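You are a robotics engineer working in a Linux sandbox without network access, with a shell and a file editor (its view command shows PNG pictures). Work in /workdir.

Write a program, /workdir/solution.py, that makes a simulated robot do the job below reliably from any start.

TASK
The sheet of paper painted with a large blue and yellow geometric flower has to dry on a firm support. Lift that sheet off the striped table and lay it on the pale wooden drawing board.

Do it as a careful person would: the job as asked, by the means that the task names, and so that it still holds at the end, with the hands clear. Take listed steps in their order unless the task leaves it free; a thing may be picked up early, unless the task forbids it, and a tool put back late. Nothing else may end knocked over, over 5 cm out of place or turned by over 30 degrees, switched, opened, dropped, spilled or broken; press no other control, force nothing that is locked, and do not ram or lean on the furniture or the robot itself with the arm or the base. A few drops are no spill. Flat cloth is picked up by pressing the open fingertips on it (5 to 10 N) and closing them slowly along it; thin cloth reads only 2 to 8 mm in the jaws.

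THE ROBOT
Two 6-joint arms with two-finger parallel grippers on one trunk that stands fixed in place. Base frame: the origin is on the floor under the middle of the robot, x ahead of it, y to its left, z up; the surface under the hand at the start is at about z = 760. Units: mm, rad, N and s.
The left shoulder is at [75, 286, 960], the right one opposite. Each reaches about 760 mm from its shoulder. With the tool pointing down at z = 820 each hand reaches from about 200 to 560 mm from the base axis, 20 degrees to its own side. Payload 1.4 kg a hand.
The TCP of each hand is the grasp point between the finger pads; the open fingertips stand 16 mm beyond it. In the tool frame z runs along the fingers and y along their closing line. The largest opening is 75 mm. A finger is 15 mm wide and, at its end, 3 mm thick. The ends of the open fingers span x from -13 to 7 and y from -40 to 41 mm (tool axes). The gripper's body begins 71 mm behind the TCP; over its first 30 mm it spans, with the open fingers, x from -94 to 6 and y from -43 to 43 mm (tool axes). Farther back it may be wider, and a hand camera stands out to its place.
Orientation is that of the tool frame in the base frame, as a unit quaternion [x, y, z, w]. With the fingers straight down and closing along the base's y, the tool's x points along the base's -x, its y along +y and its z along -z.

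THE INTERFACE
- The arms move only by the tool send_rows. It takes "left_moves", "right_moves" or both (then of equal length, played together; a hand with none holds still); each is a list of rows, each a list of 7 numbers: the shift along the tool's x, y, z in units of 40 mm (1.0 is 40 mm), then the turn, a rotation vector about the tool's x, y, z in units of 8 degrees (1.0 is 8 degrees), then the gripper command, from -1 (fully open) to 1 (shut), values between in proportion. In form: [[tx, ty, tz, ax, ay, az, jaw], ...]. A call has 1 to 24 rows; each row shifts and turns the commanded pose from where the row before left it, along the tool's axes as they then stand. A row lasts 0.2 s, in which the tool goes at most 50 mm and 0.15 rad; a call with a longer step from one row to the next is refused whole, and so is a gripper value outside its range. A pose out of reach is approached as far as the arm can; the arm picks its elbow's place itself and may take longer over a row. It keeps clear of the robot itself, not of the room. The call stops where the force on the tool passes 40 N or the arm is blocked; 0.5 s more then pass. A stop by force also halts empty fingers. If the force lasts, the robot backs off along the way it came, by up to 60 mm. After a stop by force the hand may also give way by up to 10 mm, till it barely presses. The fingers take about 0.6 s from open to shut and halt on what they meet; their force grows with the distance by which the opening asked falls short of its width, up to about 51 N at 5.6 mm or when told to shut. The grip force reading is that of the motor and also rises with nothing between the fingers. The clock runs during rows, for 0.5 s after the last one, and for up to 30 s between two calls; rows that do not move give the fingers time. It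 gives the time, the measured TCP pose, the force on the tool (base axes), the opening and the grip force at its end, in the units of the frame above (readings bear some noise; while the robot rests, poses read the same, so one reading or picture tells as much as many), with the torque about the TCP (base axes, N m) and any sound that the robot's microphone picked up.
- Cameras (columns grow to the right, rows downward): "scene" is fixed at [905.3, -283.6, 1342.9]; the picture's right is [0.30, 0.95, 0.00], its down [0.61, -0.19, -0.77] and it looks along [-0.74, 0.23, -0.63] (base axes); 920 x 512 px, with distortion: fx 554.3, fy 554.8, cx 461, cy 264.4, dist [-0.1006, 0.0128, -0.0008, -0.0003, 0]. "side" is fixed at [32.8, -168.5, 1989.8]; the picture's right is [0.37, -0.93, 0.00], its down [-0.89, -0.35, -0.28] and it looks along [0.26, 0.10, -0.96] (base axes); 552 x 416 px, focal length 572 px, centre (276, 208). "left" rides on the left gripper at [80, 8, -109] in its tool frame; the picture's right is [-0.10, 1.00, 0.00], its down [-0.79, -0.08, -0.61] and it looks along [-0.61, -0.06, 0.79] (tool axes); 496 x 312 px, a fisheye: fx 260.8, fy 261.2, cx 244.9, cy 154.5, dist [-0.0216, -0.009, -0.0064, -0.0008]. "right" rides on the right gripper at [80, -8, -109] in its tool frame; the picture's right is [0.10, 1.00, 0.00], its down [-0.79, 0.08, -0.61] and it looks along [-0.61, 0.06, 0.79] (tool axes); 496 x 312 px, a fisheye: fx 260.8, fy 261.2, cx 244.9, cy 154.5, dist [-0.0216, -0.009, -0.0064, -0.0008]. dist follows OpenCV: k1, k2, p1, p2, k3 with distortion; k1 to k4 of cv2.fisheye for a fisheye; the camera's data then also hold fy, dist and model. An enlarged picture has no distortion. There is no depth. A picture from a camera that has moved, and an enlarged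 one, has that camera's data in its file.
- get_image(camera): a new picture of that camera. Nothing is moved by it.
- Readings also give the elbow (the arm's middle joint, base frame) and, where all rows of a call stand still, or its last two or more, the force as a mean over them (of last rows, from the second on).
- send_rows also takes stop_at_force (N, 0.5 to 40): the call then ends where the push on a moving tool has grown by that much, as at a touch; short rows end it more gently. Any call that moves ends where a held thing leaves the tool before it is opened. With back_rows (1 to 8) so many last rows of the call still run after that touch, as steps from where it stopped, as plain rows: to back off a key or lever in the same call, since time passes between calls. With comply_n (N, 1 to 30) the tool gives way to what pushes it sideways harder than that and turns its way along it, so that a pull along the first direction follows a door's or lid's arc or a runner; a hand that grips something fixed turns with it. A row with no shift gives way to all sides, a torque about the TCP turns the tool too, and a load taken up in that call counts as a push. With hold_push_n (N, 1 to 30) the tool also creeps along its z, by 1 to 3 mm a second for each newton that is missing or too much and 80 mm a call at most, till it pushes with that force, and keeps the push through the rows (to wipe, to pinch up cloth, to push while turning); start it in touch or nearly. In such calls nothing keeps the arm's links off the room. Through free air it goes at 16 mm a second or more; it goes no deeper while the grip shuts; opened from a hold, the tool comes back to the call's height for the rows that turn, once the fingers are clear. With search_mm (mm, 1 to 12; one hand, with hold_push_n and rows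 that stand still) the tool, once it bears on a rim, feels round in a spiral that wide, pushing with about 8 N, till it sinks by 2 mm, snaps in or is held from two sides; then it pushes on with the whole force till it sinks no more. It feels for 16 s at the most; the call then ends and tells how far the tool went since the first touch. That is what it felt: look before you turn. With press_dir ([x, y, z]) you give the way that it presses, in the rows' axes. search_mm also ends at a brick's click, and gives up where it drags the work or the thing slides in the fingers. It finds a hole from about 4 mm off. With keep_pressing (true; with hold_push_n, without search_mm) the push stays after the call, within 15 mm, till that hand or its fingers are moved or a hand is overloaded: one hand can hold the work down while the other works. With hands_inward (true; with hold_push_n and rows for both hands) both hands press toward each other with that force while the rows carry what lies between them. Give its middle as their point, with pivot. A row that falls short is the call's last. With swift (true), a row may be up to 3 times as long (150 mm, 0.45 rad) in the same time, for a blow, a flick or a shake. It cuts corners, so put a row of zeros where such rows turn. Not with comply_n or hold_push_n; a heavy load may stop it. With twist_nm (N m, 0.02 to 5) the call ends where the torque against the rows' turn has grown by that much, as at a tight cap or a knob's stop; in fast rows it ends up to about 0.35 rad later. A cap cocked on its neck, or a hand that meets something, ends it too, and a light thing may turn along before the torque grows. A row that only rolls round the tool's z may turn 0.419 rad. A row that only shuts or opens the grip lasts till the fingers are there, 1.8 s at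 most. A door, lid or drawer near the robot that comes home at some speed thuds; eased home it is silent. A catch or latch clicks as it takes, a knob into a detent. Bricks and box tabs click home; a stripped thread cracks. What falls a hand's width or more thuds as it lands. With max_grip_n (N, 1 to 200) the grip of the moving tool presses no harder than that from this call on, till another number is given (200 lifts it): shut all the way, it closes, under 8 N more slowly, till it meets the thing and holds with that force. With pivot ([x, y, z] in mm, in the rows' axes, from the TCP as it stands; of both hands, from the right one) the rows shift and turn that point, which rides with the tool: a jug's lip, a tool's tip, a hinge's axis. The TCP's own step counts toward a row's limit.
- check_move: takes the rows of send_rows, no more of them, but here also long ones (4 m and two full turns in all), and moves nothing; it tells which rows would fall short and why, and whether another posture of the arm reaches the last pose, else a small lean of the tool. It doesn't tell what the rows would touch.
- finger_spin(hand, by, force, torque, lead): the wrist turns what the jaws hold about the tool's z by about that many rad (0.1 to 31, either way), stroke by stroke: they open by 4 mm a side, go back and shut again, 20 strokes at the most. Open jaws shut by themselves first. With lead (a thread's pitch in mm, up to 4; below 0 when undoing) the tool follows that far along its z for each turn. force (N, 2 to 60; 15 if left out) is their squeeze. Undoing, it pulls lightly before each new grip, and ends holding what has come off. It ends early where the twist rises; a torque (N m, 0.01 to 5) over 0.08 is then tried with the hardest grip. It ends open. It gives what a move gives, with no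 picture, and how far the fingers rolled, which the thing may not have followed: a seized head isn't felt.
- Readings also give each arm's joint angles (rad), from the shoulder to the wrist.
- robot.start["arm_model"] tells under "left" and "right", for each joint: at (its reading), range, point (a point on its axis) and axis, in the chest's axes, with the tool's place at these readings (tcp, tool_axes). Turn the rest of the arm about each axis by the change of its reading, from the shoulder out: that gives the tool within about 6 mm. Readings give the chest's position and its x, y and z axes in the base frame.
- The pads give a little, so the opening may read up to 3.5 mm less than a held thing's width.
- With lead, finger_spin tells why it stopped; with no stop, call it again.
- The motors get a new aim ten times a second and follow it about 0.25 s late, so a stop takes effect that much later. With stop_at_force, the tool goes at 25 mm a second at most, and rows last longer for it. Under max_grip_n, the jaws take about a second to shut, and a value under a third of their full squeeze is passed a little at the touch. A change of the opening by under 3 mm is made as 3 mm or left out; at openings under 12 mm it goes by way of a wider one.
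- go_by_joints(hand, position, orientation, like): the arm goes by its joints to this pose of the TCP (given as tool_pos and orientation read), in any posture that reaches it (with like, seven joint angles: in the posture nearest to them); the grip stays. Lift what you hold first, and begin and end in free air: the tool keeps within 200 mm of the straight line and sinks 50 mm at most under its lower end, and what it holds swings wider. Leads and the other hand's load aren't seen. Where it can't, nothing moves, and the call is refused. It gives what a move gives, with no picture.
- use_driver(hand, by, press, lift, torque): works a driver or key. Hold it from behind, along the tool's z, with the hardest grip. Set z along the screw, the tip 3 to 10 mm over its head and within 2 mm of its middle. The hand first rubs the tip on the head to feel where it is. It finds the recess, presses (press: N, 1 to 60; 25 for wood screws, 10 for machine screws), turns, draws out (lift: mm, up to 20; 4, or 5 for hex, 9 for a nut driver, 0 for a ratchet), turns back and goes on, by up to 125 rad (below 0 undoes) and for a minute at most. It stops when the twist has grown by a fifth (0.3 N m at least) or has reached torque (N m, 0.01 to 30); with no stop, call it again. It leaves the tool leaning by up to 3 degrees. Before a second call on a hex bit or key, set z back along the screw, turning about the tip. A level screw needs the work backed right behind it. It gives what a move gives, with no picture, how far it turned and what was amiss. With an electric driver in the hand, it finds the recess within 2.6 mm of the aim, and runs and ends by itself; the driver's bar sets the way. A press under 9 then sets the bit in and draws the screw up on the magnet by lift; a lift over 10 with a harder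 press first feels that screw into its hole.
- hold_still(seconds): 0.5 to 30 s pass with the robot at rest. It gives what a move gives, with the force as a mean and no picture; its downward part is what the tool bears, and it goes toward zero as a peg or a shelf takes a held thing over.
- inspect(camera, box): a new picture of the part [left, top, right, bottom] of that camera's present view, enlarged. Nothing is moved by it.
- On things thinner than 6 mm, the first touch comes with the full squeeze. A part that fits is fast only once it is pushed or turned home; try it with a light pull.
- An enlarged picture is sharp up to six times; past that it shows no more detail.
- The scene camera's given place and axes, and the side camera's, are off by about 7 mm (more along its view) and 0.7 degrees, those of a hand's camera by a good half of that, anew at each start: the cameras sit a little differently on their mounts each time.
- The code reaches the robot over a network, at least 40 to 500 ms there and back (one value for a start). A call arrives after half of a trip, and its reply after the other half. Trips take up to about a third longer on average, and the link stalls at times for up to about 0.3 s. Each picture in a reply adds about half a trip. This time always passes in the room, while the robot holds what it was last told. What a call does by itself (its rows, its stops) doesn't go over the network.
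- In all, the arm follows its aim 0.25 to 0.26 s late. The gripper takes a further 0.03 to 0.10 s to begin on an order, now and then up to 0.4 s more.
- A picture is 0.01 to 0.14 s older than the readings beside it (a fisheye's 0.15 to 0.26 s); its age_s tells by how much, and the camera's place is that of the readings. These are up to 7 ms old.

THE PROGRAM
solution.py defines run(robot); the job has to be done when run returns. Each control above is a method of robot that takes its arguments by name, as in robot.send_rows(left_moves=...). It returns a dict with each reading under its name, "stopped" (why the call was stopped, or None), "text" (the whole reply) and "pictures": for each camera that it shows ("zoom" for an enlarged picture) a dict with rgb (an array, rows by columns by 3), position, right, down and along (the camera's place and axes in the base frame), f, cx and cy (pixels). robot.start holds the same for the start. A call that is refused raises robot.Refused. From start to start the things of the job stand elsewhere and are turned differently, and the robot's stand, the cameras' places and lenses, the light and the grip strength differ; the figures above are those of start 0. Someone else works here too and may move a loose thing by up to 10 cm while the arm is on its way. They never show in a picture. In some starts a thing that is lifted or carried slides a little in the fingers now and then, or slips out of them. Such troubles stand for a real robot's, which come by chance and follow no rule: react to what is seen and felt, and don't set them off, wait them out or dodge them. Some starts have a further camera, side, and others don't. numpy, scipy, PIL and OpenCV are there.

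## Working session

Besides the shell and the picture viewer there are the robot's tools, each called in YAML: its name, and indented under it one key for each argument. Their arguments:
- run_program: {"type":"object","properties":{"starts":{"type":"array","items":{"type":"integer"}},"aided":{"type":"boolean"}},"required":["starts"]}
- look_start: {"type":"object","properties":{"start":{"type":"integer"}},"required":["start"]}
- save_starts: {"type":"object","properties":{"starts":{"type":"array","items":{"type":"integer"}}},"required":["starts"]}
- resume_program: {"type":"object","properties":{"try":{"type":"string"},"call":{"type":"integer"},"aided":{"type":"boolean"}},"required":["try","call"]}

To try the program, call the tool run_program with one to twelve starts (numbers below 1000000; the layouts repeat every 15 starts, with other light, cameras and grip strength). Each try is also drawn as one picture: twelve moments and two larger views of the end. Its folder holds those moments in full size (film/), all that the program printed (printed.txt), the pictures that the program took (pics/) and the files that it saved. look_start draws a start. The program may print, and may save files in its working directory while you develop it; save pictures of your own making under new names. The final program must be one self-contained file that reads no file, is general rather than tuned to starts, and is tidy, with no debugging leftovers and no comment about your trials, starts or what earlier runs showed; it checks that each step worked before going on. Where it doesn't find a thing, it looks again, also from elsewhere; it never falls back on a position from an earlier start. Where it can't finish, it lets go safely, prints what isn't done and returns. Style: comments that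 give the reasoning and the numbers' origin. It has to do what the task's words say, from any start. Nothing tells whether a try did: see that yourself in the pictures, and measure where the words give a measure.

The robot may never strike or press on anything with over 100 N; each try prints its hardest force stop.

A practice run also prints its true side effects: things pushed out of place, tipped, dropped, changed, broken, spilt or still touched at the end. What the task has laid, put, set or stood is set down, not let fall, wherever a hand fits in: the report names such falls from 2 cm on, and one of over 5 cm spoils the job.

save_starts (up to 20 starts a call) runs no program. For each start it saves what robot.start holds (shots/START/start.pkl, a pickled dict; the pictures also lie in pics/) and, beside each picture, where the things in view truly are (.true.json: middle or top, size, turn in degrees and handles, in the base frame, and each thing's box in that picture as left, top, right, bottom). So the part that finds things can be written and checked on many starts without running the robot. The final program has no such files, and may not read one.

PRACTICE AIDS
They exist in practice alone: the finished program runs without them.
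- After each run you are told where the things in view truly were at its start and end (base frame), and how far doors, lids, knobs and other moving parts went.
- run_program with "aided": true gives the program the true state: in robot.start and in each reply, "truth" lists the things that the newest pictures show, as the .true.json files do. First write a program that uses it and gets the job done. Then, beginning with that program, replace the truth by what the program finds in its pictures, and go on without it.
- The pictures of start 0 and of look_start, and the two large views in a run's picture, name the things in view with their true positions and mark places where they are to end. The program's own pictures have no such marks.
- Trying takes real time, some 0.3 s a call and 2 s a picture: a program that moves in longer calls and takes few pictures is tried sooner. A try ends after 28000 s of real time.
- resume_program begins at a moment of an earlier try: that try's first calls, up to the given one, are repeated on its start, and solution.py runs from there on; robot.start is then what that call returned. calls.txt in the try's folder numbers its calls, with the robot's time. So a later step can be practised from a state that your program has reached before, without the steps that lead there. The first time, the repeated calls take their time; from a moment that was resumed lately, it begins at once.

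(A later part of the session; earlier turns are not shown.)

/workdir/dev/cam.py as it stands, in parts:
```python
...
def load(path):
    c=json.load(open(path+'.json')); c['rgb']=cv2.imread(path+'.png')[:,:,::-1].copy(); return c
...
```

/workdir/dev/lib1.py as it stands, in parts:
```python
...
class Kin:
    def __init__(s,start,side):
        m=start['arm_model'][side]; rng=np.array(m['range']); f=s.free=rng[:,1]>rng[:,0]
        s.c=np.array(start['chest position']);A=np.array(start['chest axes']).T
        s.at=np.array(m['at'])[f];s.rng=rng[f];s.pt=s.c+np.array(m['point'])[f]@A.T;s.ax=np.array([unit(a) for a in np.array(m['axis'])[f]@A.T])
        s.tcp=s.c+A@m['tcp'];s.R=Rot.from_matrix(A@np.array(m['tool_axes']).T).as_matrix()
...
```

View /workdir/dev/m.jpg

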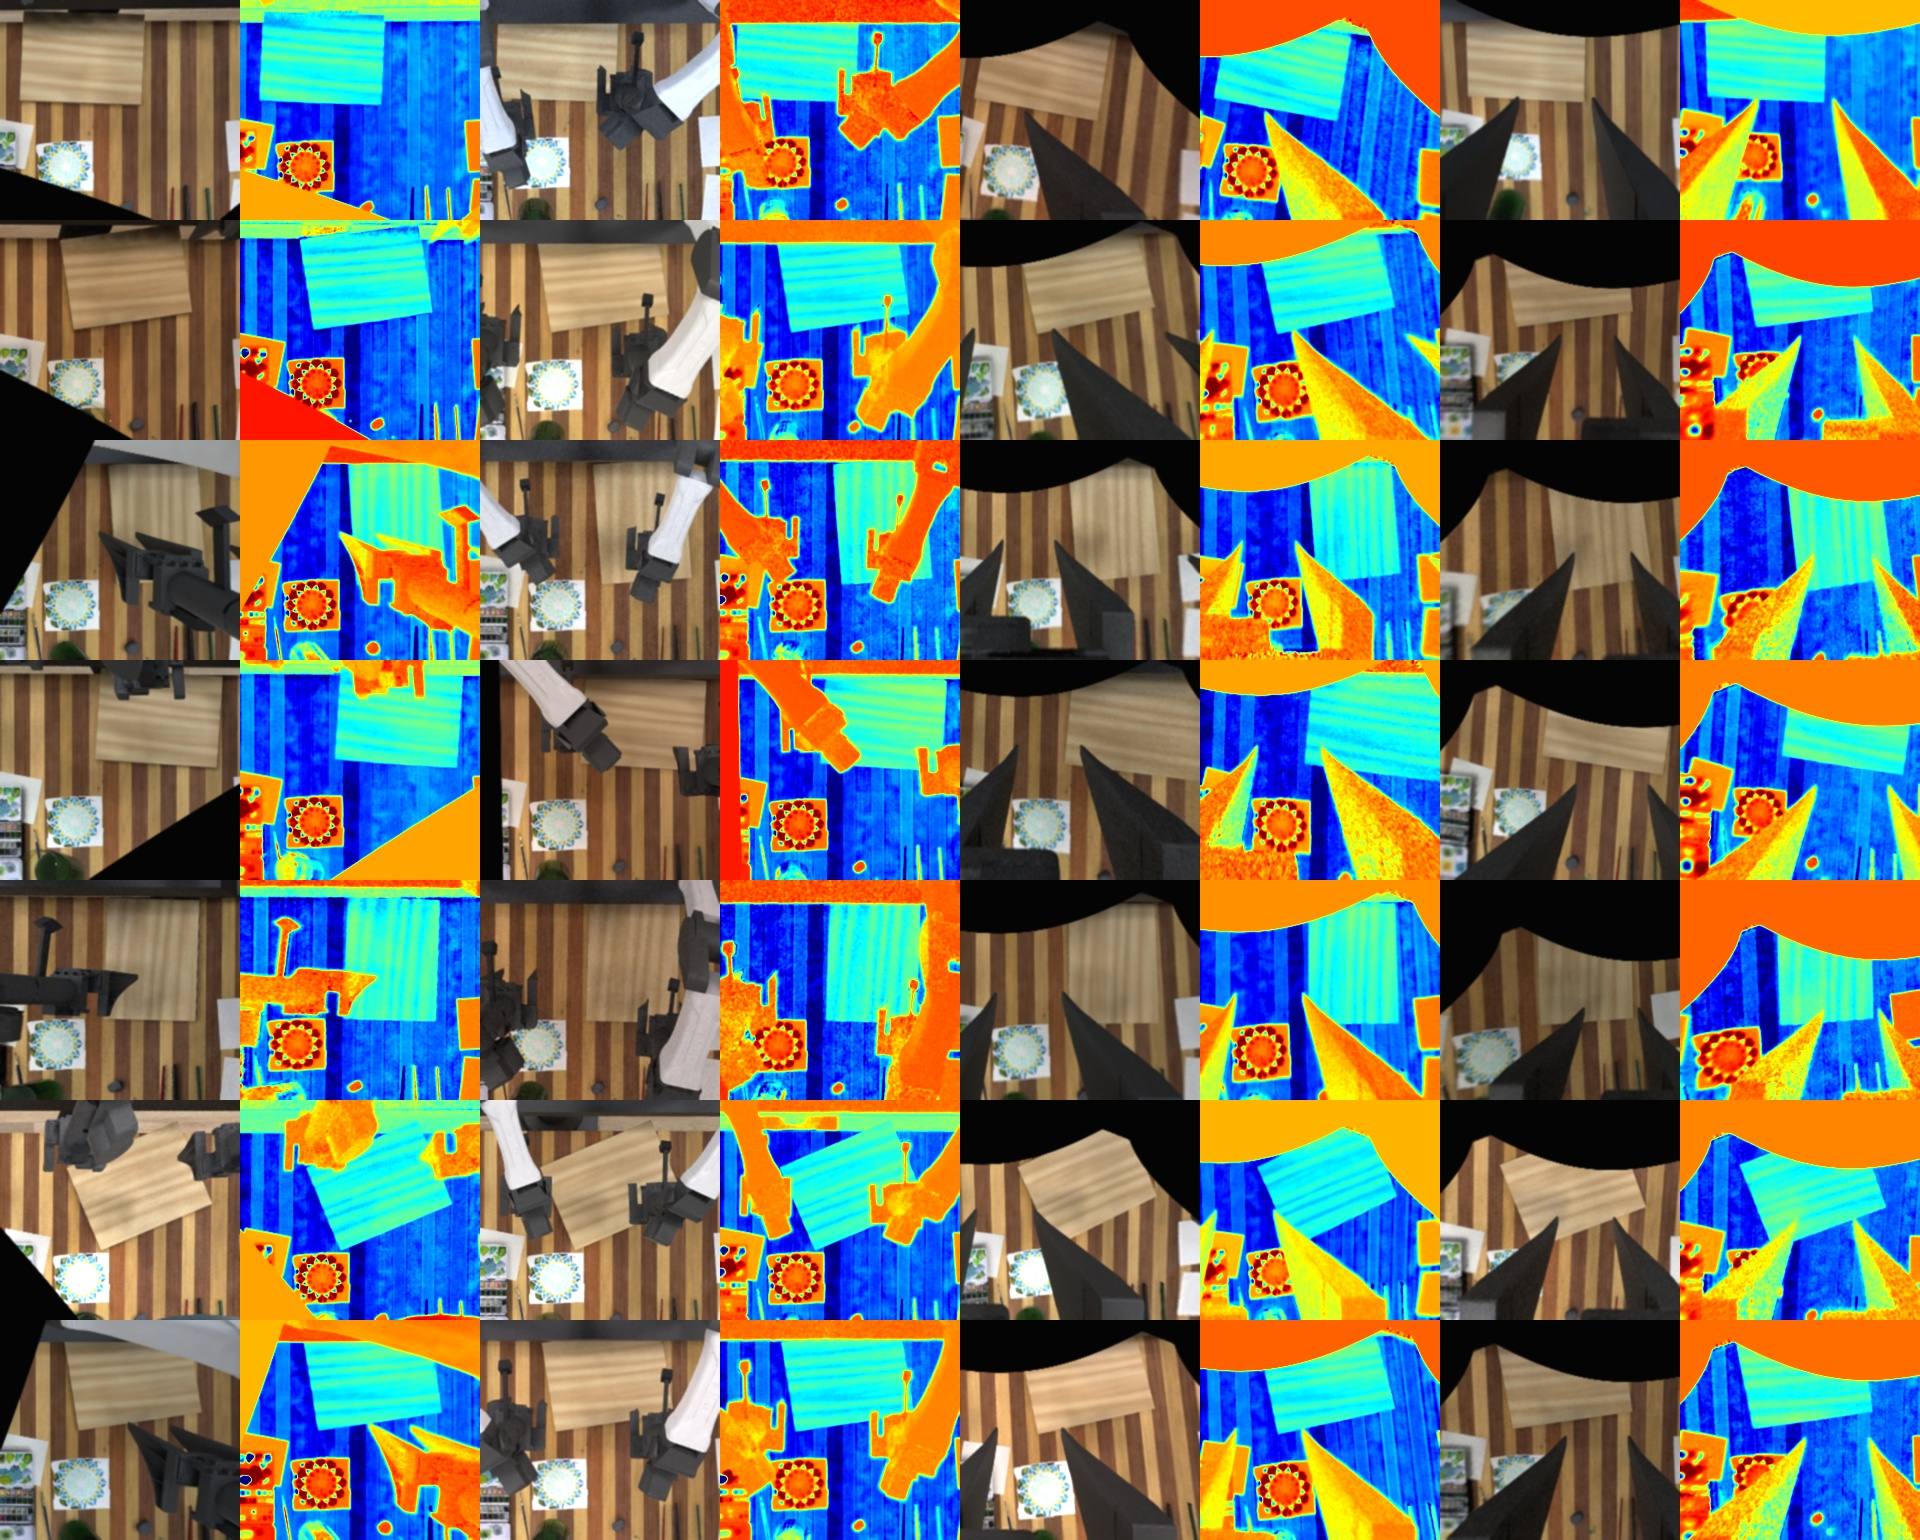

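```bash
mkdir -p /workdir/src; cd /workdir; cat > src/a_head.py <<'E'
import cv2
import numpy as np
from scipy.optimize import least_squares
from scipy.spatial.transform import Rotation

# Lengths are in mm and forces in N; angles are in degrees unless marked rad.
TABLE_Z = 760.0                      # the surface under the hands, as given
BOARD_Z = TABLE_Z + 6.0              # the drawing board is 6 mm plywood
SHEET_SIZE = (148.0, 166.0)          # both sizes measured in rectified pictures
BOARD_SIZE = (360.0, 270.0)
WORK_AREA = (130.0, 820.0, -400.0, 500.0)   # x, x, y, y: the table within reach
UP = np.array([0.0, 0.0, 1.0])


class Trouble(Exception):
    """A step did not work; the text says which."""


def rot(vector):
    return Rotation.from_rotvec(np.asarray(vector, float)).as_matrix()


def rotvec(matrix):
    return Rotation.from_matrix(matrix).as_rotvec()


def level(heading):
    """The horizontal unit vector with this heading."""
    return np.array([np.cos(np.radians(heading)), np.sin(np.radians(heading)), 0.0])


def heading_of(vector):
    return np.degrees(np.arctan2(vector[1], vector[0]))


def flat(vector):
    return np.array([vector[0], vector[1], 0.0])


def wrap(angle, period=360.0):
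    return (angle + period / 2) % period - period / 2


E
cat > src/b_vision.py <<'E'
# ---------------------------------------------------------------- seeing

class View:
    """One picture: its camera's geometry, and what kind of surface each pixel shows."""

    def __init__(self, picture, on_hand, tint=None):
        self.lens = picture
        self.on_hand = on_hand
        self.origin = np.array(picture["position"], float)
        axes = np.array([picture["right"], picture["down"], picture["along"]], float)
        self.axes = Rotation.from_matrix(axes).as_matrix()
        self.rgb = cv2.GaussianBlur(picture["rgb"].astype(np.float32), (0, 0), 0.8) + 3

        # Ratios of colours do not change in shadow. Counted from the table's own
        # log(blue / red), which takes out the camera's colour cast, the board lies
        # at about 0.3, white paper at 0.75 and the blue petals above 1.
        red, green, blue = np.moveaxis(self.rgb, 2, 0)
        bluish, greenish = np.log(blue / red), np.log(green / red)
        spots = grid(WORK_AREA, 10.0, TABLE_Z)
        seen = self.sample(np.dstack([bluish, red]), spots).reshape(-1, 2)
        wood = seen[seen[:, 0] < -0.3]
        if len(wood) < 50:
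            wood = np.array([[-0.75, 100.0]])    # the table under white light
        self.tint = np.percentile(wood[:, 0], 25) if tint is None else tint
        brightness = np.median(wood[:, 1])
        blueness = bluish - self.tint
        # In all wood, log(green / red) is at most a third of log(blue / red);
        # yellow and green paint lie 0.3 above that line.
        paint = greenish - bluish / 3 > 0.2
        lit = blue > 0.7 * brightness            # the grey robot stays under 0.55
        is_wood = (blueness < 0.52) & ~paint
        is_board = is_wood & (blueness > 0.19) & (red > 0.7 * brightness)
        self.wood = is_wood.astype(np.float32)
        self.board = is_board.astype(np.float32)
        self.table = (is_wood & (blueness <= 0.19)).astype(np.float32)
        self.paper = (((blueness >= 0.52) & lit) | paint).astype(np.float32)
        self.petals = ((blueness > 1.0) & lit).astype(np.float32)

    def pixels(self, points, error=None):
        """Where points of the room lie in the picture (OpenCV's lens models)."""
        origin, axes = self.origin, self.axes
        if error is not None:
            origin, axes = origin + error[:3], axes @ rot(error[3:]).T
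        x, y, z = np.moveaxis((points - origin) @ axes.T, -1, 0)
        k = self.lens.get("dist")
        if self.lens.get("model") == "fisheye":
            radius = np.hypot(x, y) + 1e-9
            angle = np.arctan2(radius, z)
            scale = angle * np.polyval([*k[::-1], 1], angle ** 2) / radius
            u, v, valid = x * scale, y * scale, angle < 1.1
        else:
            u, v = x / np.maximum(z, 1), y / np.maximum(z, 1)
            r2 = u * u + v * v
            valid = (z > 1) & (r2 < 1.5)
            if k is not None:
                scale = np.polyval([k[4], k[1], k[0], 1], r2)
                u, v = (u * scale + 2 * k[2] * u * v + k[3] * (r2 + 2 * u * u),
                        v * scale + 2 * k[3] * u * v + k[2] * (r2 + 2 * v * v))
        f = self.lens["f"]
        found = np.stack([self.lens["cx"] + f * u, self.lens["cy"] + self.lens.get("fy", f) * v], -1)
        return np.where(valid[..., None], found, -1e4)

    def sample(self, layer, points, error=None):
        """A layer's values at a 2-D array of points; 0 where they are out of view."""
        return cv2.remap(layer, self.pixels(points, error).astype(np.float32), None, cv2.INTER_LINEAR)


def grid(area, step, z):
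    x, y = np.meshgrid(np.arange(area[0], area[1], step), np.arange(area[2], area[3], step), indexing="ij")
    return np.dstack([x, y, np.full(x.shape, z)])


class Rectangle:
    """A flat thing as found: middle, heading of its first side, and how sure these are."""

    def __init__(self, size, middle, heading, covariance=None, error=None):
        self.size, self.middle, self.heading = size, np.array(middle, float), heading
        self.covariance = covariance     # of x, y and heading
        self.error = error               # the shift and turn that the camera seems to be off by

    def sides(self):
        return level(self.heading) * self.size[0] / 2, level(self.heading + 90) * self.size[1] / 2

    def corners(self):
        a, b = self.sides()
        return self.middle + np.array([a + b, -a + b, -a - b, a - b])

    def margin(self, points):
        """How far the outermost of these points lies inside the outline."""
        offsets = np.atleast_2d(points) - self.middle
        return min(self.size[i] / 2 - np.abs(offsets @ level(self.heading + 90 * i)).max() for i in (0, 1))

    def doubt(self):
        return np.sqrt(np.linalg.eigvalsh(self.covariance[:2, :2]).max())


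def best_rectangle(evidence, spots, size, step):
    """The place and heading at which a rectangle covers the most evidence."""
    reach = int(np.hypot(*size) / 2 / step) + 1
    offsets = grid([-reach, reach + 1] * 2, 1, 0) * step
    best = (-np.inf, None)
    for heading in range(0, 180, 5):
        kernel = ((np.abs(offsets @ level(heading)) < size[0] / 2)
                  & (np.abs(offsets @ level(heading + 90)) < size[1] / 2)).astype(np.float32)
        cover = cv2.filter2D(evidence, -1, kernel / kernel.sum(), borderType=cv2.BORDER_CONSTANT)
        index = np.unravel_index(cover.argmax(), cover.shape)
        if cover[index] > best[0]:
            best = (cover[index], Rectangle(size, spots[index], heading))
    return best


def fit_outline(view, rough, inside, outside):
    """Fits a rectangle of known size to the edges in one picture.

    The camera's own error is fitted along with it, held to its stated size: 7 mm
    and 0.7 degrees for a fixed camera, about 10 mm and 3.5 degrees on a hand. So a
    hand's picture also tells how high and how tilted that hand truly is.
    """
    shift, turn = (10.0, np.radians(3.5)) if view.on_hand else (7.0, np.radians(0.7))
    spread = np.array([200.0, 200.0, 45.0] + [shift] * 3 + [turn] * 3)
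    first = np.array([*rough.middle[:2], rough.heading, 0, 0, 0, 0, 0, 0], float)
    along = np.linspace(0.06, 0.94, 20)[:, None]
    step = max(rough.size) / 200         # about the size of a pixel on the thing

    def outline(x):
        shape = Rectangle(rough.size, [x[0], x[1], rough.middle[2]], x[2])
        corners = shape.corners()
        points = np.vstack([corners[i - 1] + along * (corners[i] - corners[i - 1]) for i in range(4)])
        return shape, points, np.repeat([level(x[2] + 90 * i) for i in range(4)], len(along), 0)

    x = first.copy()
    for reach in (36, 22, 14, 12):       # steps searched to either side of the outline
        _, points, outward = outline(x)
        lines = points[:, None] + outward[:, None] * step * np.arange(-reach, reach + 1)[:, None]
        within, beyond = (cv2.blur(view.sample(layer, lines, x[3:]), (7, 1)) for layer in (inside, outside))
        edge = within[:, :-8] * beyond[:, 8:]
        found = edge.max(1) > 0.55
        if found.sum() < 15:
            return None
        hits = lines[np.arange(len(lines)), edge.argmax(1) + 4][found]
        rays = (hits - view.origin - x[3:6]) @ rot(x[6:])

        def misfit(x):
            _, points, outward = outline(x)
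            origin, turned = view.origin + x[3:6], rays @ rot(x[6:]).T
            hits = origin + turned * ((rough.middle[2] - origin[2]) / turned[:, 2])[:, None]
            off = ((hits - points[found]) * outward[found]).sum(1) / (3 * step)
            return np.concatenate([np.sign(off) * np.sqrt(np.log1p(off ** 2)), (x - first) / spread])

        result = least_squares(misfit, x, x_scale=spread)
        x = result.x
    agree = np.zeros(len(found), bool)
    agree[found] = np.abs(result.fun[:found.sum()]) < 1
    per_side = agree.reshape(4, -1).sum(1)
    if min(per_side[0] + per_side[2], per_side[1] + per_side[3]) < 6 or agree.sum() < 0.7 * found.sum():
        return None
    shape = outline(x)[0]
    shape.covariance = np.linalg.inv(result.jac.T @ result.jac)[:3, :3]
    shape.error = x[3:]
    shape.per_side = per_side
    return shape


def find_board(view):
    spots = grid(WORK_AREA, 5.0, BOARD_Z)
    cover, rough = best_rectangle(view.sample(view.board - view.table, spots), spots, BOARD_SIZE, 5.0)
    return fit_outline(view, rough, view.board, view.table) if cover > 0.25 else None


def find_sheet(view, z=TABLE_Z + 1):
    """The painting is the one thing with a ring of blue petals, 40 to 78 mm from its middle."""
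    step = 3.0
    spots = grid(WORK_AREA, step, z)
    offsets = grid([-28, 29] * 2, 1, 0) * step
    radius = np.linalg.norm(offsets, axis=2)
    sector = (np.arctan2(offsets[..., 1], offsets[..., 0]) % (2 * np.pi) // (np.pi / 6)).astype(int)
    petals = view.sample(view.petals, spots)
    ring = np.zeros(petals.shape, np.float32)
    for i in range(12):                  # each twelfth of the ring counts once, however blue it is
        kernel = ((radius > 40) & (radius < 78) & (sector == i)).astype(np.float32)
        ring += np.minimum(cv2.filter2D(petals, -1, kernel / kernel.sum()) / 0.25, 1) / 12
    # Its middle is pale, which tells it from the blots and pans of the paint box.
    kernel = (radius < 30).astype(np.float32)
    ring *= cv2.filter2D(view.sample(view.paper - view.petals, spots), -1, kernel / kernel.sum())
    row, column = np.unravel_index(ring.argmax(), ring.shape)
    view.ring = ring[row, column]
    if ring[row, column] < 0.4:
        return None
    near = spots[max(row - 40, 0):row + 41, max(column - 40, 0):column + 41]
    _, rough = best_rectangle(view.sample(view.paper - view.wood, near), near, SHEET_SIZE, step)
    return fit_outline(view, rough, view.paper, view.wood)


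E
cat > dev/t2.py <<'E'
exec(open('src/a_head.py').read()+open('src/b_vision.py').read())
import pickle,json,glob,sys,time
np.set_printoptions(suppress=True,linewidth=200,precision=1)
for s in [int(a) for a in sys.argv[1:]]:
    S=pickle.load(open(f'shots/{s}/start.pkl','rb'))
    T={}
    for f in glob.glob(f'shots/{s}/pics/*.true.json'):
        j=json.load(open(f)); j=j if isinstance(j,list) else j.get('things',j)
        for t in j: T[t['name']]=t
    for cam,p in S['pictures'].items():
        t0=time.time();v=View(p,cam in('left','right')); out=f'{s:3d} {cam:6s} tint {v.tint:.2f} '
        for f,name in ((find_board,'drawing board'),(find_sheet,'flower painting')):
            r=f(v); t=T[name]
            if r is None: out+='| none'+' '*67
            else: out+='| err %6.1f %6.1f yaw %6.1f doubt %4.0f %-14s tilt %-18s'%(*(r.middle[:2]-t['centre'][:2]),wrap(r.heading-(t.get('turn_deg',t.get('yaw_deg',3)) if name[0]=='d' else 3),180),r.doubt(),r.per_side,np.degrees(r.error[3:5]))
        print(out,'ring %.2f %.1fs'%(v.ring,time.time()-t0))
E
python3 -c "
import json,glob
j=json.load(open(glob.glob('shots/7/pics/*scene.true.json')[0]))
print(type(j)); L=j if isinstance(j,list) else j
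print([t for t in L if t['name'] in('drawing board','flower painting')])"
```

```text
<class 'dict'>Traceback (most recent call last):
  File "<string>", line 5, in <module>
    print([t for t in L if t['name'] in('drawing board','flower painting')])
                           ~^^^^^^^^
TypeError: string indices must be integers, not 'str'
```

```bash
cd /workdir; ls; ls src dev runs; cat src/a_head.py; cat src/b_vision.py
```

```text
dev
pics
runs
shots
solution.py
src
start0
dev:
cam.py
e1.py
e10.py
e11.py
e2.py
e3.py
e4.py
e5.py
e6.py
e7.py
e8.py
e9.py
fitk.py
fitk2.py
k1.py
k2.py
lib0.py
lib1.py
lib2.py
m.jpg
mkres.py
mont.py
ov0.jpg
ov1.jpg
ov2.jpg
ov3.jpg
r2.py
reg.py
res.py
summ.py
t1.py
t2.py
v1.py

runs:
002_start7
003_start7
004_start7
005_start7
006_start7
007_start7
008_start7
009_start7
010_start7
011_start7
012_start7
013_start7
014_start7
015_start7

src:
a_head.py
b_vision.py
import cv2
import numpy as np
from scipy.optimize import least_squares
from scipy.spatial.transform import Rotation

# Lengths are in mm and forces in N; angles are in degrees unless marked rad.
TABLE_Z = 760.0                      # the surface under the hands, as given
BOARD_Z = TABLE_Z + 6.0              # the drawing board is 6 mm plywood
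SHEET_SIZE = (148.0, 166.0)          # both sizes measured in rectified pictures
BOARD_SIZE = (360.0, 270.0)
WORK_AREA = (130.0, 820.0, -400.0, 500.0)   # x, x, y, y: the table within reach
UP = np.array([0.0, 0.0, 1.0])


class Trouble(Exception):
    """A step did not work; the text says which."""


def rot(vector):
    return Rotation.from_rotvec(np.asarray(vector, float)).as_matrix()


def rotvec(matrix):
    return Rotation.from_matrix(matrix).as_rotvec()


def level(heading):
    """The horizontal unit vector with this heading."""
    return np.array([np.cos(np.radians(heading)), np.sin(np.radians(heading)), 0.0])


def heading_of(vector):
    return np.degrees(np.arctan2(vector[1], vector[0]))


def flat(vector):
    return np.array([vector[0], vector[1], 0.0])


def wrap(angle, period=360.0):
    return (angle + period / 2) % period - period / 2


# ---------------------------------------------------------------- seeing

class View:
    """One picture: its camera's geometry, and what kind of surface each pixel shows."""

    def __init__(self, picture, on_hand, tint=None):
        self.lens = picture
        self.on_hand = on_hand
        self.origin = np.array(picture["position"], float)
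        axes = np.array([picture["right"], picture["down"], picture["along"]], float)
        self.axes = Rotation.from_matrix(axes).as_matrix()
        self.rgb = cv2.GaussianBlur(picture["rgb"].astype(np.float32), (0, 0), 0.8) + 3

        # Ratios of colours do not change in shadow. Counted from the table's own
        # log(blue / red), which takes out the camera's colour cast, the board lies
        # at about 0.3, white paper at 0.75 and the blue petals above 1.
        red, green, blue = np.moveaxis(self.rgb, 2, 0)
        bluish, greenish = np.log(blue / red), np.log(green / red)
        spots = grid(WORK_AREA, 10.0, TABLE_Z)
        seen = self.sample(np.dstack([bluish, red]), spots).reshape(-1, 2)
        wood = seen[seen[:, 0] < -0.3]
        if len(wood) < 50:
            wood = np.array([[-0.75, 100.0]])    # the table under white light
        self.tint = np.percentile(wood[:, 0], 25) if tint is None else tint
        brightness = np.median(wood[:, 1])
        blueness = bluish - self.tint
        # In all wood, log(green / red) is at most a third of log(blue / red);
        # yellow and green paint lie 0.3 above that line.
        paint = greenish - bluish / 3 > 0.2
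        lit = blue > 0.7 * brightness            # the grey robot stays under 0.55
        is_wood = (blueness < 0.52) & ~paint
        is_board = is_wood & (blueness > 0.19) & (red > 0.7 * brightness)
        self.wood = is_wood.astype(np.float32)
        self.board = is_board.astype(np.float32)
        self.table = (is_wood & (blueness <= 0.19)).astype(np.float32)
        self.paper = (((blueness >= 0.52) & lit) | paint).astype(np.float32)
        self.petals = ((blueness > 1.0) & lit).astype(np.float32)

    def pixels(self, points, error=None):
        """Where points of the room lie in the picture (OpenCV's lens models)."""
        origin, axes = self.origin, self.axes
        if error is not None:
            origin, axes = origin + error[:3], axes @ rot(error[3:]).T
        x, y, z = np.moveaxis((points - origin) @ axes.T, -1, 0)
        k = self.lens.get("dist")
        if self.lens.get("model") == "fisheye":
            radius = np.hypot(x, y) + 1e-9
            angle = np.arctan2(radius, z)
            scale = angle * np.polyval([*k[::-1], 1], angle ** 2) / radius
            u, v, valid = x * scale, y * scale, angle < 1.1
        else:
            u, v = x / np.maximum(z, 1), y / np.maximum(z, 1)
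            r2 = u * u + v * v
            valid = (z > 1) & (r2 < 1.5)
            if k is not None:
                scale = np.polyval([k[4], k[1], k[0], 1], r2)
                u, v = (u * scale + 2 * k[2] * u * v + k[3] * (r2 + 2 * u * u),
                        v * scale + 2 * k[3] * u * v + k[2] * (r2 + 2 * v * v))
        f = self.lens["f"]
        found = np.stack([self.lens["cx"] + f * u, self.lens["cy"] + self.lens.get("fy", f) * v], -1)
        return np.where(valid[..., None], found, -1e4)

    def sample(self, layer, points, error=None):
        """A layer's values at a 2-D array of points; 0 where they are out of view."""
        return cv2.remap(layer, self.pixels(points, error).astype(np.float32), None, cv2.INTER_LINEAR)


def grid(area, step, z):
    x, y = np.meshgrid(np.arange(area[0], area[1], step), np.arange(area[2], area[3], step), indexing="ij")
    return np.dstack([x, y, np.full(x.shape, z)])


class Rectangle:
    """A flat thing as found: middle, heading of its first side, and how sure these are."""

    def __init__(self, size, middle, heading, covariance=None, error=None):
        self.size, self.middle, self.heading = size, np.array(middle, float), heading
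        self.covariance = covariance     # of x, y and heading
        self.error = error               # the shift and turn that the camera seems to be off by

    def sides(self):
        return level(self.heading) * self.size[0] / 2, level(self.heading + 90) * self.size[1] / 2

    def corners(self):
        a, b = self.sides()
        return self.middle + np.array([a + b, -a + b, -a - b, a - b])

    def margin(self, points):
        """How far the outermost of these points lies inside the outline."""
        offsets = np.atleast_2d(points) - self.middle
        return min(self.size[i] / 2 - np.abs(offsets @ level(self.heading + 90 * i)).max() for i in (0, 1))

    def doubt(self):
        return np.sqrt(np.linalg.eigvalsh(self.covariance[:2, :2]).max())


def best_rectangle(evidence, spots, size, step):
    """The place and heading at which a rectangle covers the most evidence."""
    reach = int(np.hypot(*size) / 2 / step) + 1
    offsets = grid([-reach, reach + 1] * 2, 1, 0) * step
    best = (-np.inf, None)
    for heading in range(0, 180, 5):
        kernel = ((np.abs(offsets @ level(heading)) < size[0] / 2)
                  & (np.abs(offsets @ level(heading + 90)) < size[1] / 2)).astype(np.float32)
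        cover = cv2.filter2D(evidence, -1, kernel / kernel.sum(), borderType=cv2.BORDER_CONSTANT)
        index = np.unravel_index(cover.argmax(), cover.shape)
        if cover[index] > best[0]:
            best = (cover[index], Rectangle(size, spots[index], heading))
    return best


def fit_outline(view, rough, inside, outside):
    """Fits a rectangle of known size to the edges in one picture.

    The camera's own error is fitted along with it, held to its stated size: 7 mm
    and 0.7 degrees for a fixed camera, about 10 mm and 3.5 degrees on a hand. So a
    hand's picture also tells how high and how tilted that hand truly is.
    """
    shift, turn = (10.0, np.radians(3.5)) if view.on_hand else (7.0, np.radians(0.7))
    spread = np.array([200.0, 200.0, 45.0] + [shift] * 3 + [turn] * 3)
    first = np.array([*rough.middle[:2], rough.heading, 0, 0, 0, 0, 0, 0], float)
    along = np.linspace(0.06, 0.94, 20)[:, None]
    step = max(rough.size) / 200         # about the size of a pixel on the thing

    def outline(x):
        shape = Rectangle(rough.size, [x[0], x[1], rough.middle[2]], x[2])
        corners = shape.corners()
        points = np.vstack([corners[i - 1] + along * (corners[i] - corners[i - 1]) for i in range(4)])
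        return shape, points, np.repeat([level(x[2] + 90 * i) for i in range(4)], len(along), 0)

    x = first.copy()
    for reach in (36, 22, 14, 12):       # steps searched to either side of the outline
        _, points, outward = outline(x)
        lines = points[:, None] + outward[:, None] * step * np.arange(-reach, reach + 1)[:, None]
        within, beyond = (cv2.blur(view.sample(layer, lines, x[3:]), (7, 1)) for layer in (inside, outside))
        edge = within[:, :-8] * beyond[:, 8:]
        found = edge.max(1) > 0.55
        if found.sum() < 15:
            return None
        hits = lines[np.arange(len(lines)), edge.argmax(1) + 4][found]
        rays = (hits - view.origin - x[3:6]) @ rot(x[6:])

        def misfit(x):
            _, points, outward = outline(x)
            origin, turned = view.origin + x[3:6], rays @ rot(x[6:]).T
            hits = origin + turned * ((rough.middle[2] - origin[2]) / turned[:, 2])[:, None]
            off = ((hits - points[found]) * outward[found]).sum(1) / (3 * step)
            return np.concatenate([np.sign(off) * np.sqrt(np.log1p(off ** 2)), (x - first) / spread])

        result = least_squares(misfit, x, x_scale=spread)
        x = result.x
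    agree = np.zeros(len(found), bool)
    agree[found] = np.abs(result.fun[:found.sum()]) < 1
    per_side = agree.reshape(4, -1).sum(1)
    if min(per_side[0] + per_side[2], per_side[1] + per_side[3]) < 6 or agree.sum() < 0.7 * found.sum():
        return None
    shape = outline(x)[0]
    shape.covariance = np.linalg.inv(result.jac.T @ result.jac)[:3, :3]
    shape.error = x[3:]
    shape.per_side = per_side
    return shape


def find_board(view):
    spots = grid(WORK_AREA, 5.0, BOARD_Z)
    cover, rough = best_rectangle(view.sample(view.board - view.table, spots), spots, BOARD_SIZE, 5.0)
    return fit_outline(view, rough, view.board, view.table) if cover > 0.25 else None


def find_sheet(view, z=TABLE_Z + 1):
    """The painting is the one thing with a ring of blue petals, 40 to 78 mm from its middle."""
    step = 3.0
    spots = grid(WORK_AREA, step, z)
    offsets = grid([-28, 29] * 2, 1, 0) * step
    radius = np.linalg.norm(offsets, axis=2)
    sector = (np.arctan2(offsets[..., 1], offsets[..., 0]) % (2 * np.pi) // (np.pi / 6)).astype(int)
    petals = view.sample(view.petals, spots)
    ring = np.zeros(petals.shape, np.float32)
    for i in range(12):                  # each twelfth of the ring counts once, however blue it is
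        kernel = ((radius > 40) & (radius < 78) & (sector == i)).astype(np.float32)
        ring += np.minimum(cv2.filter2D(petals, -1, kernel / kernel.sum()) / 0.25, 1) / 12
    # Its middle is pale, which tells it from the blots and pans of the paint box.
    kernel = (radius < 30).astype(np.float32)
    ring *= cv2.filter2D(view.sample(view.paper - view.petals, spots), -1, kernel / kernel.sum())
    row, column = np.unravel_index(ring.argmax(), ring.shape)
    view.ring = ring[row, column]
    if ring[row, column] < 0.4:
        return None
    near = spots[max(row - 40, 0):row + 41, max(column - 40, 0):column + 41]
    _, rough = best_rectangle(view.sample(view.paper - view.wood, near), near, SHEET_SIZE, step)
    return fit_outline(view, rough, view.paper, view.wood)
```

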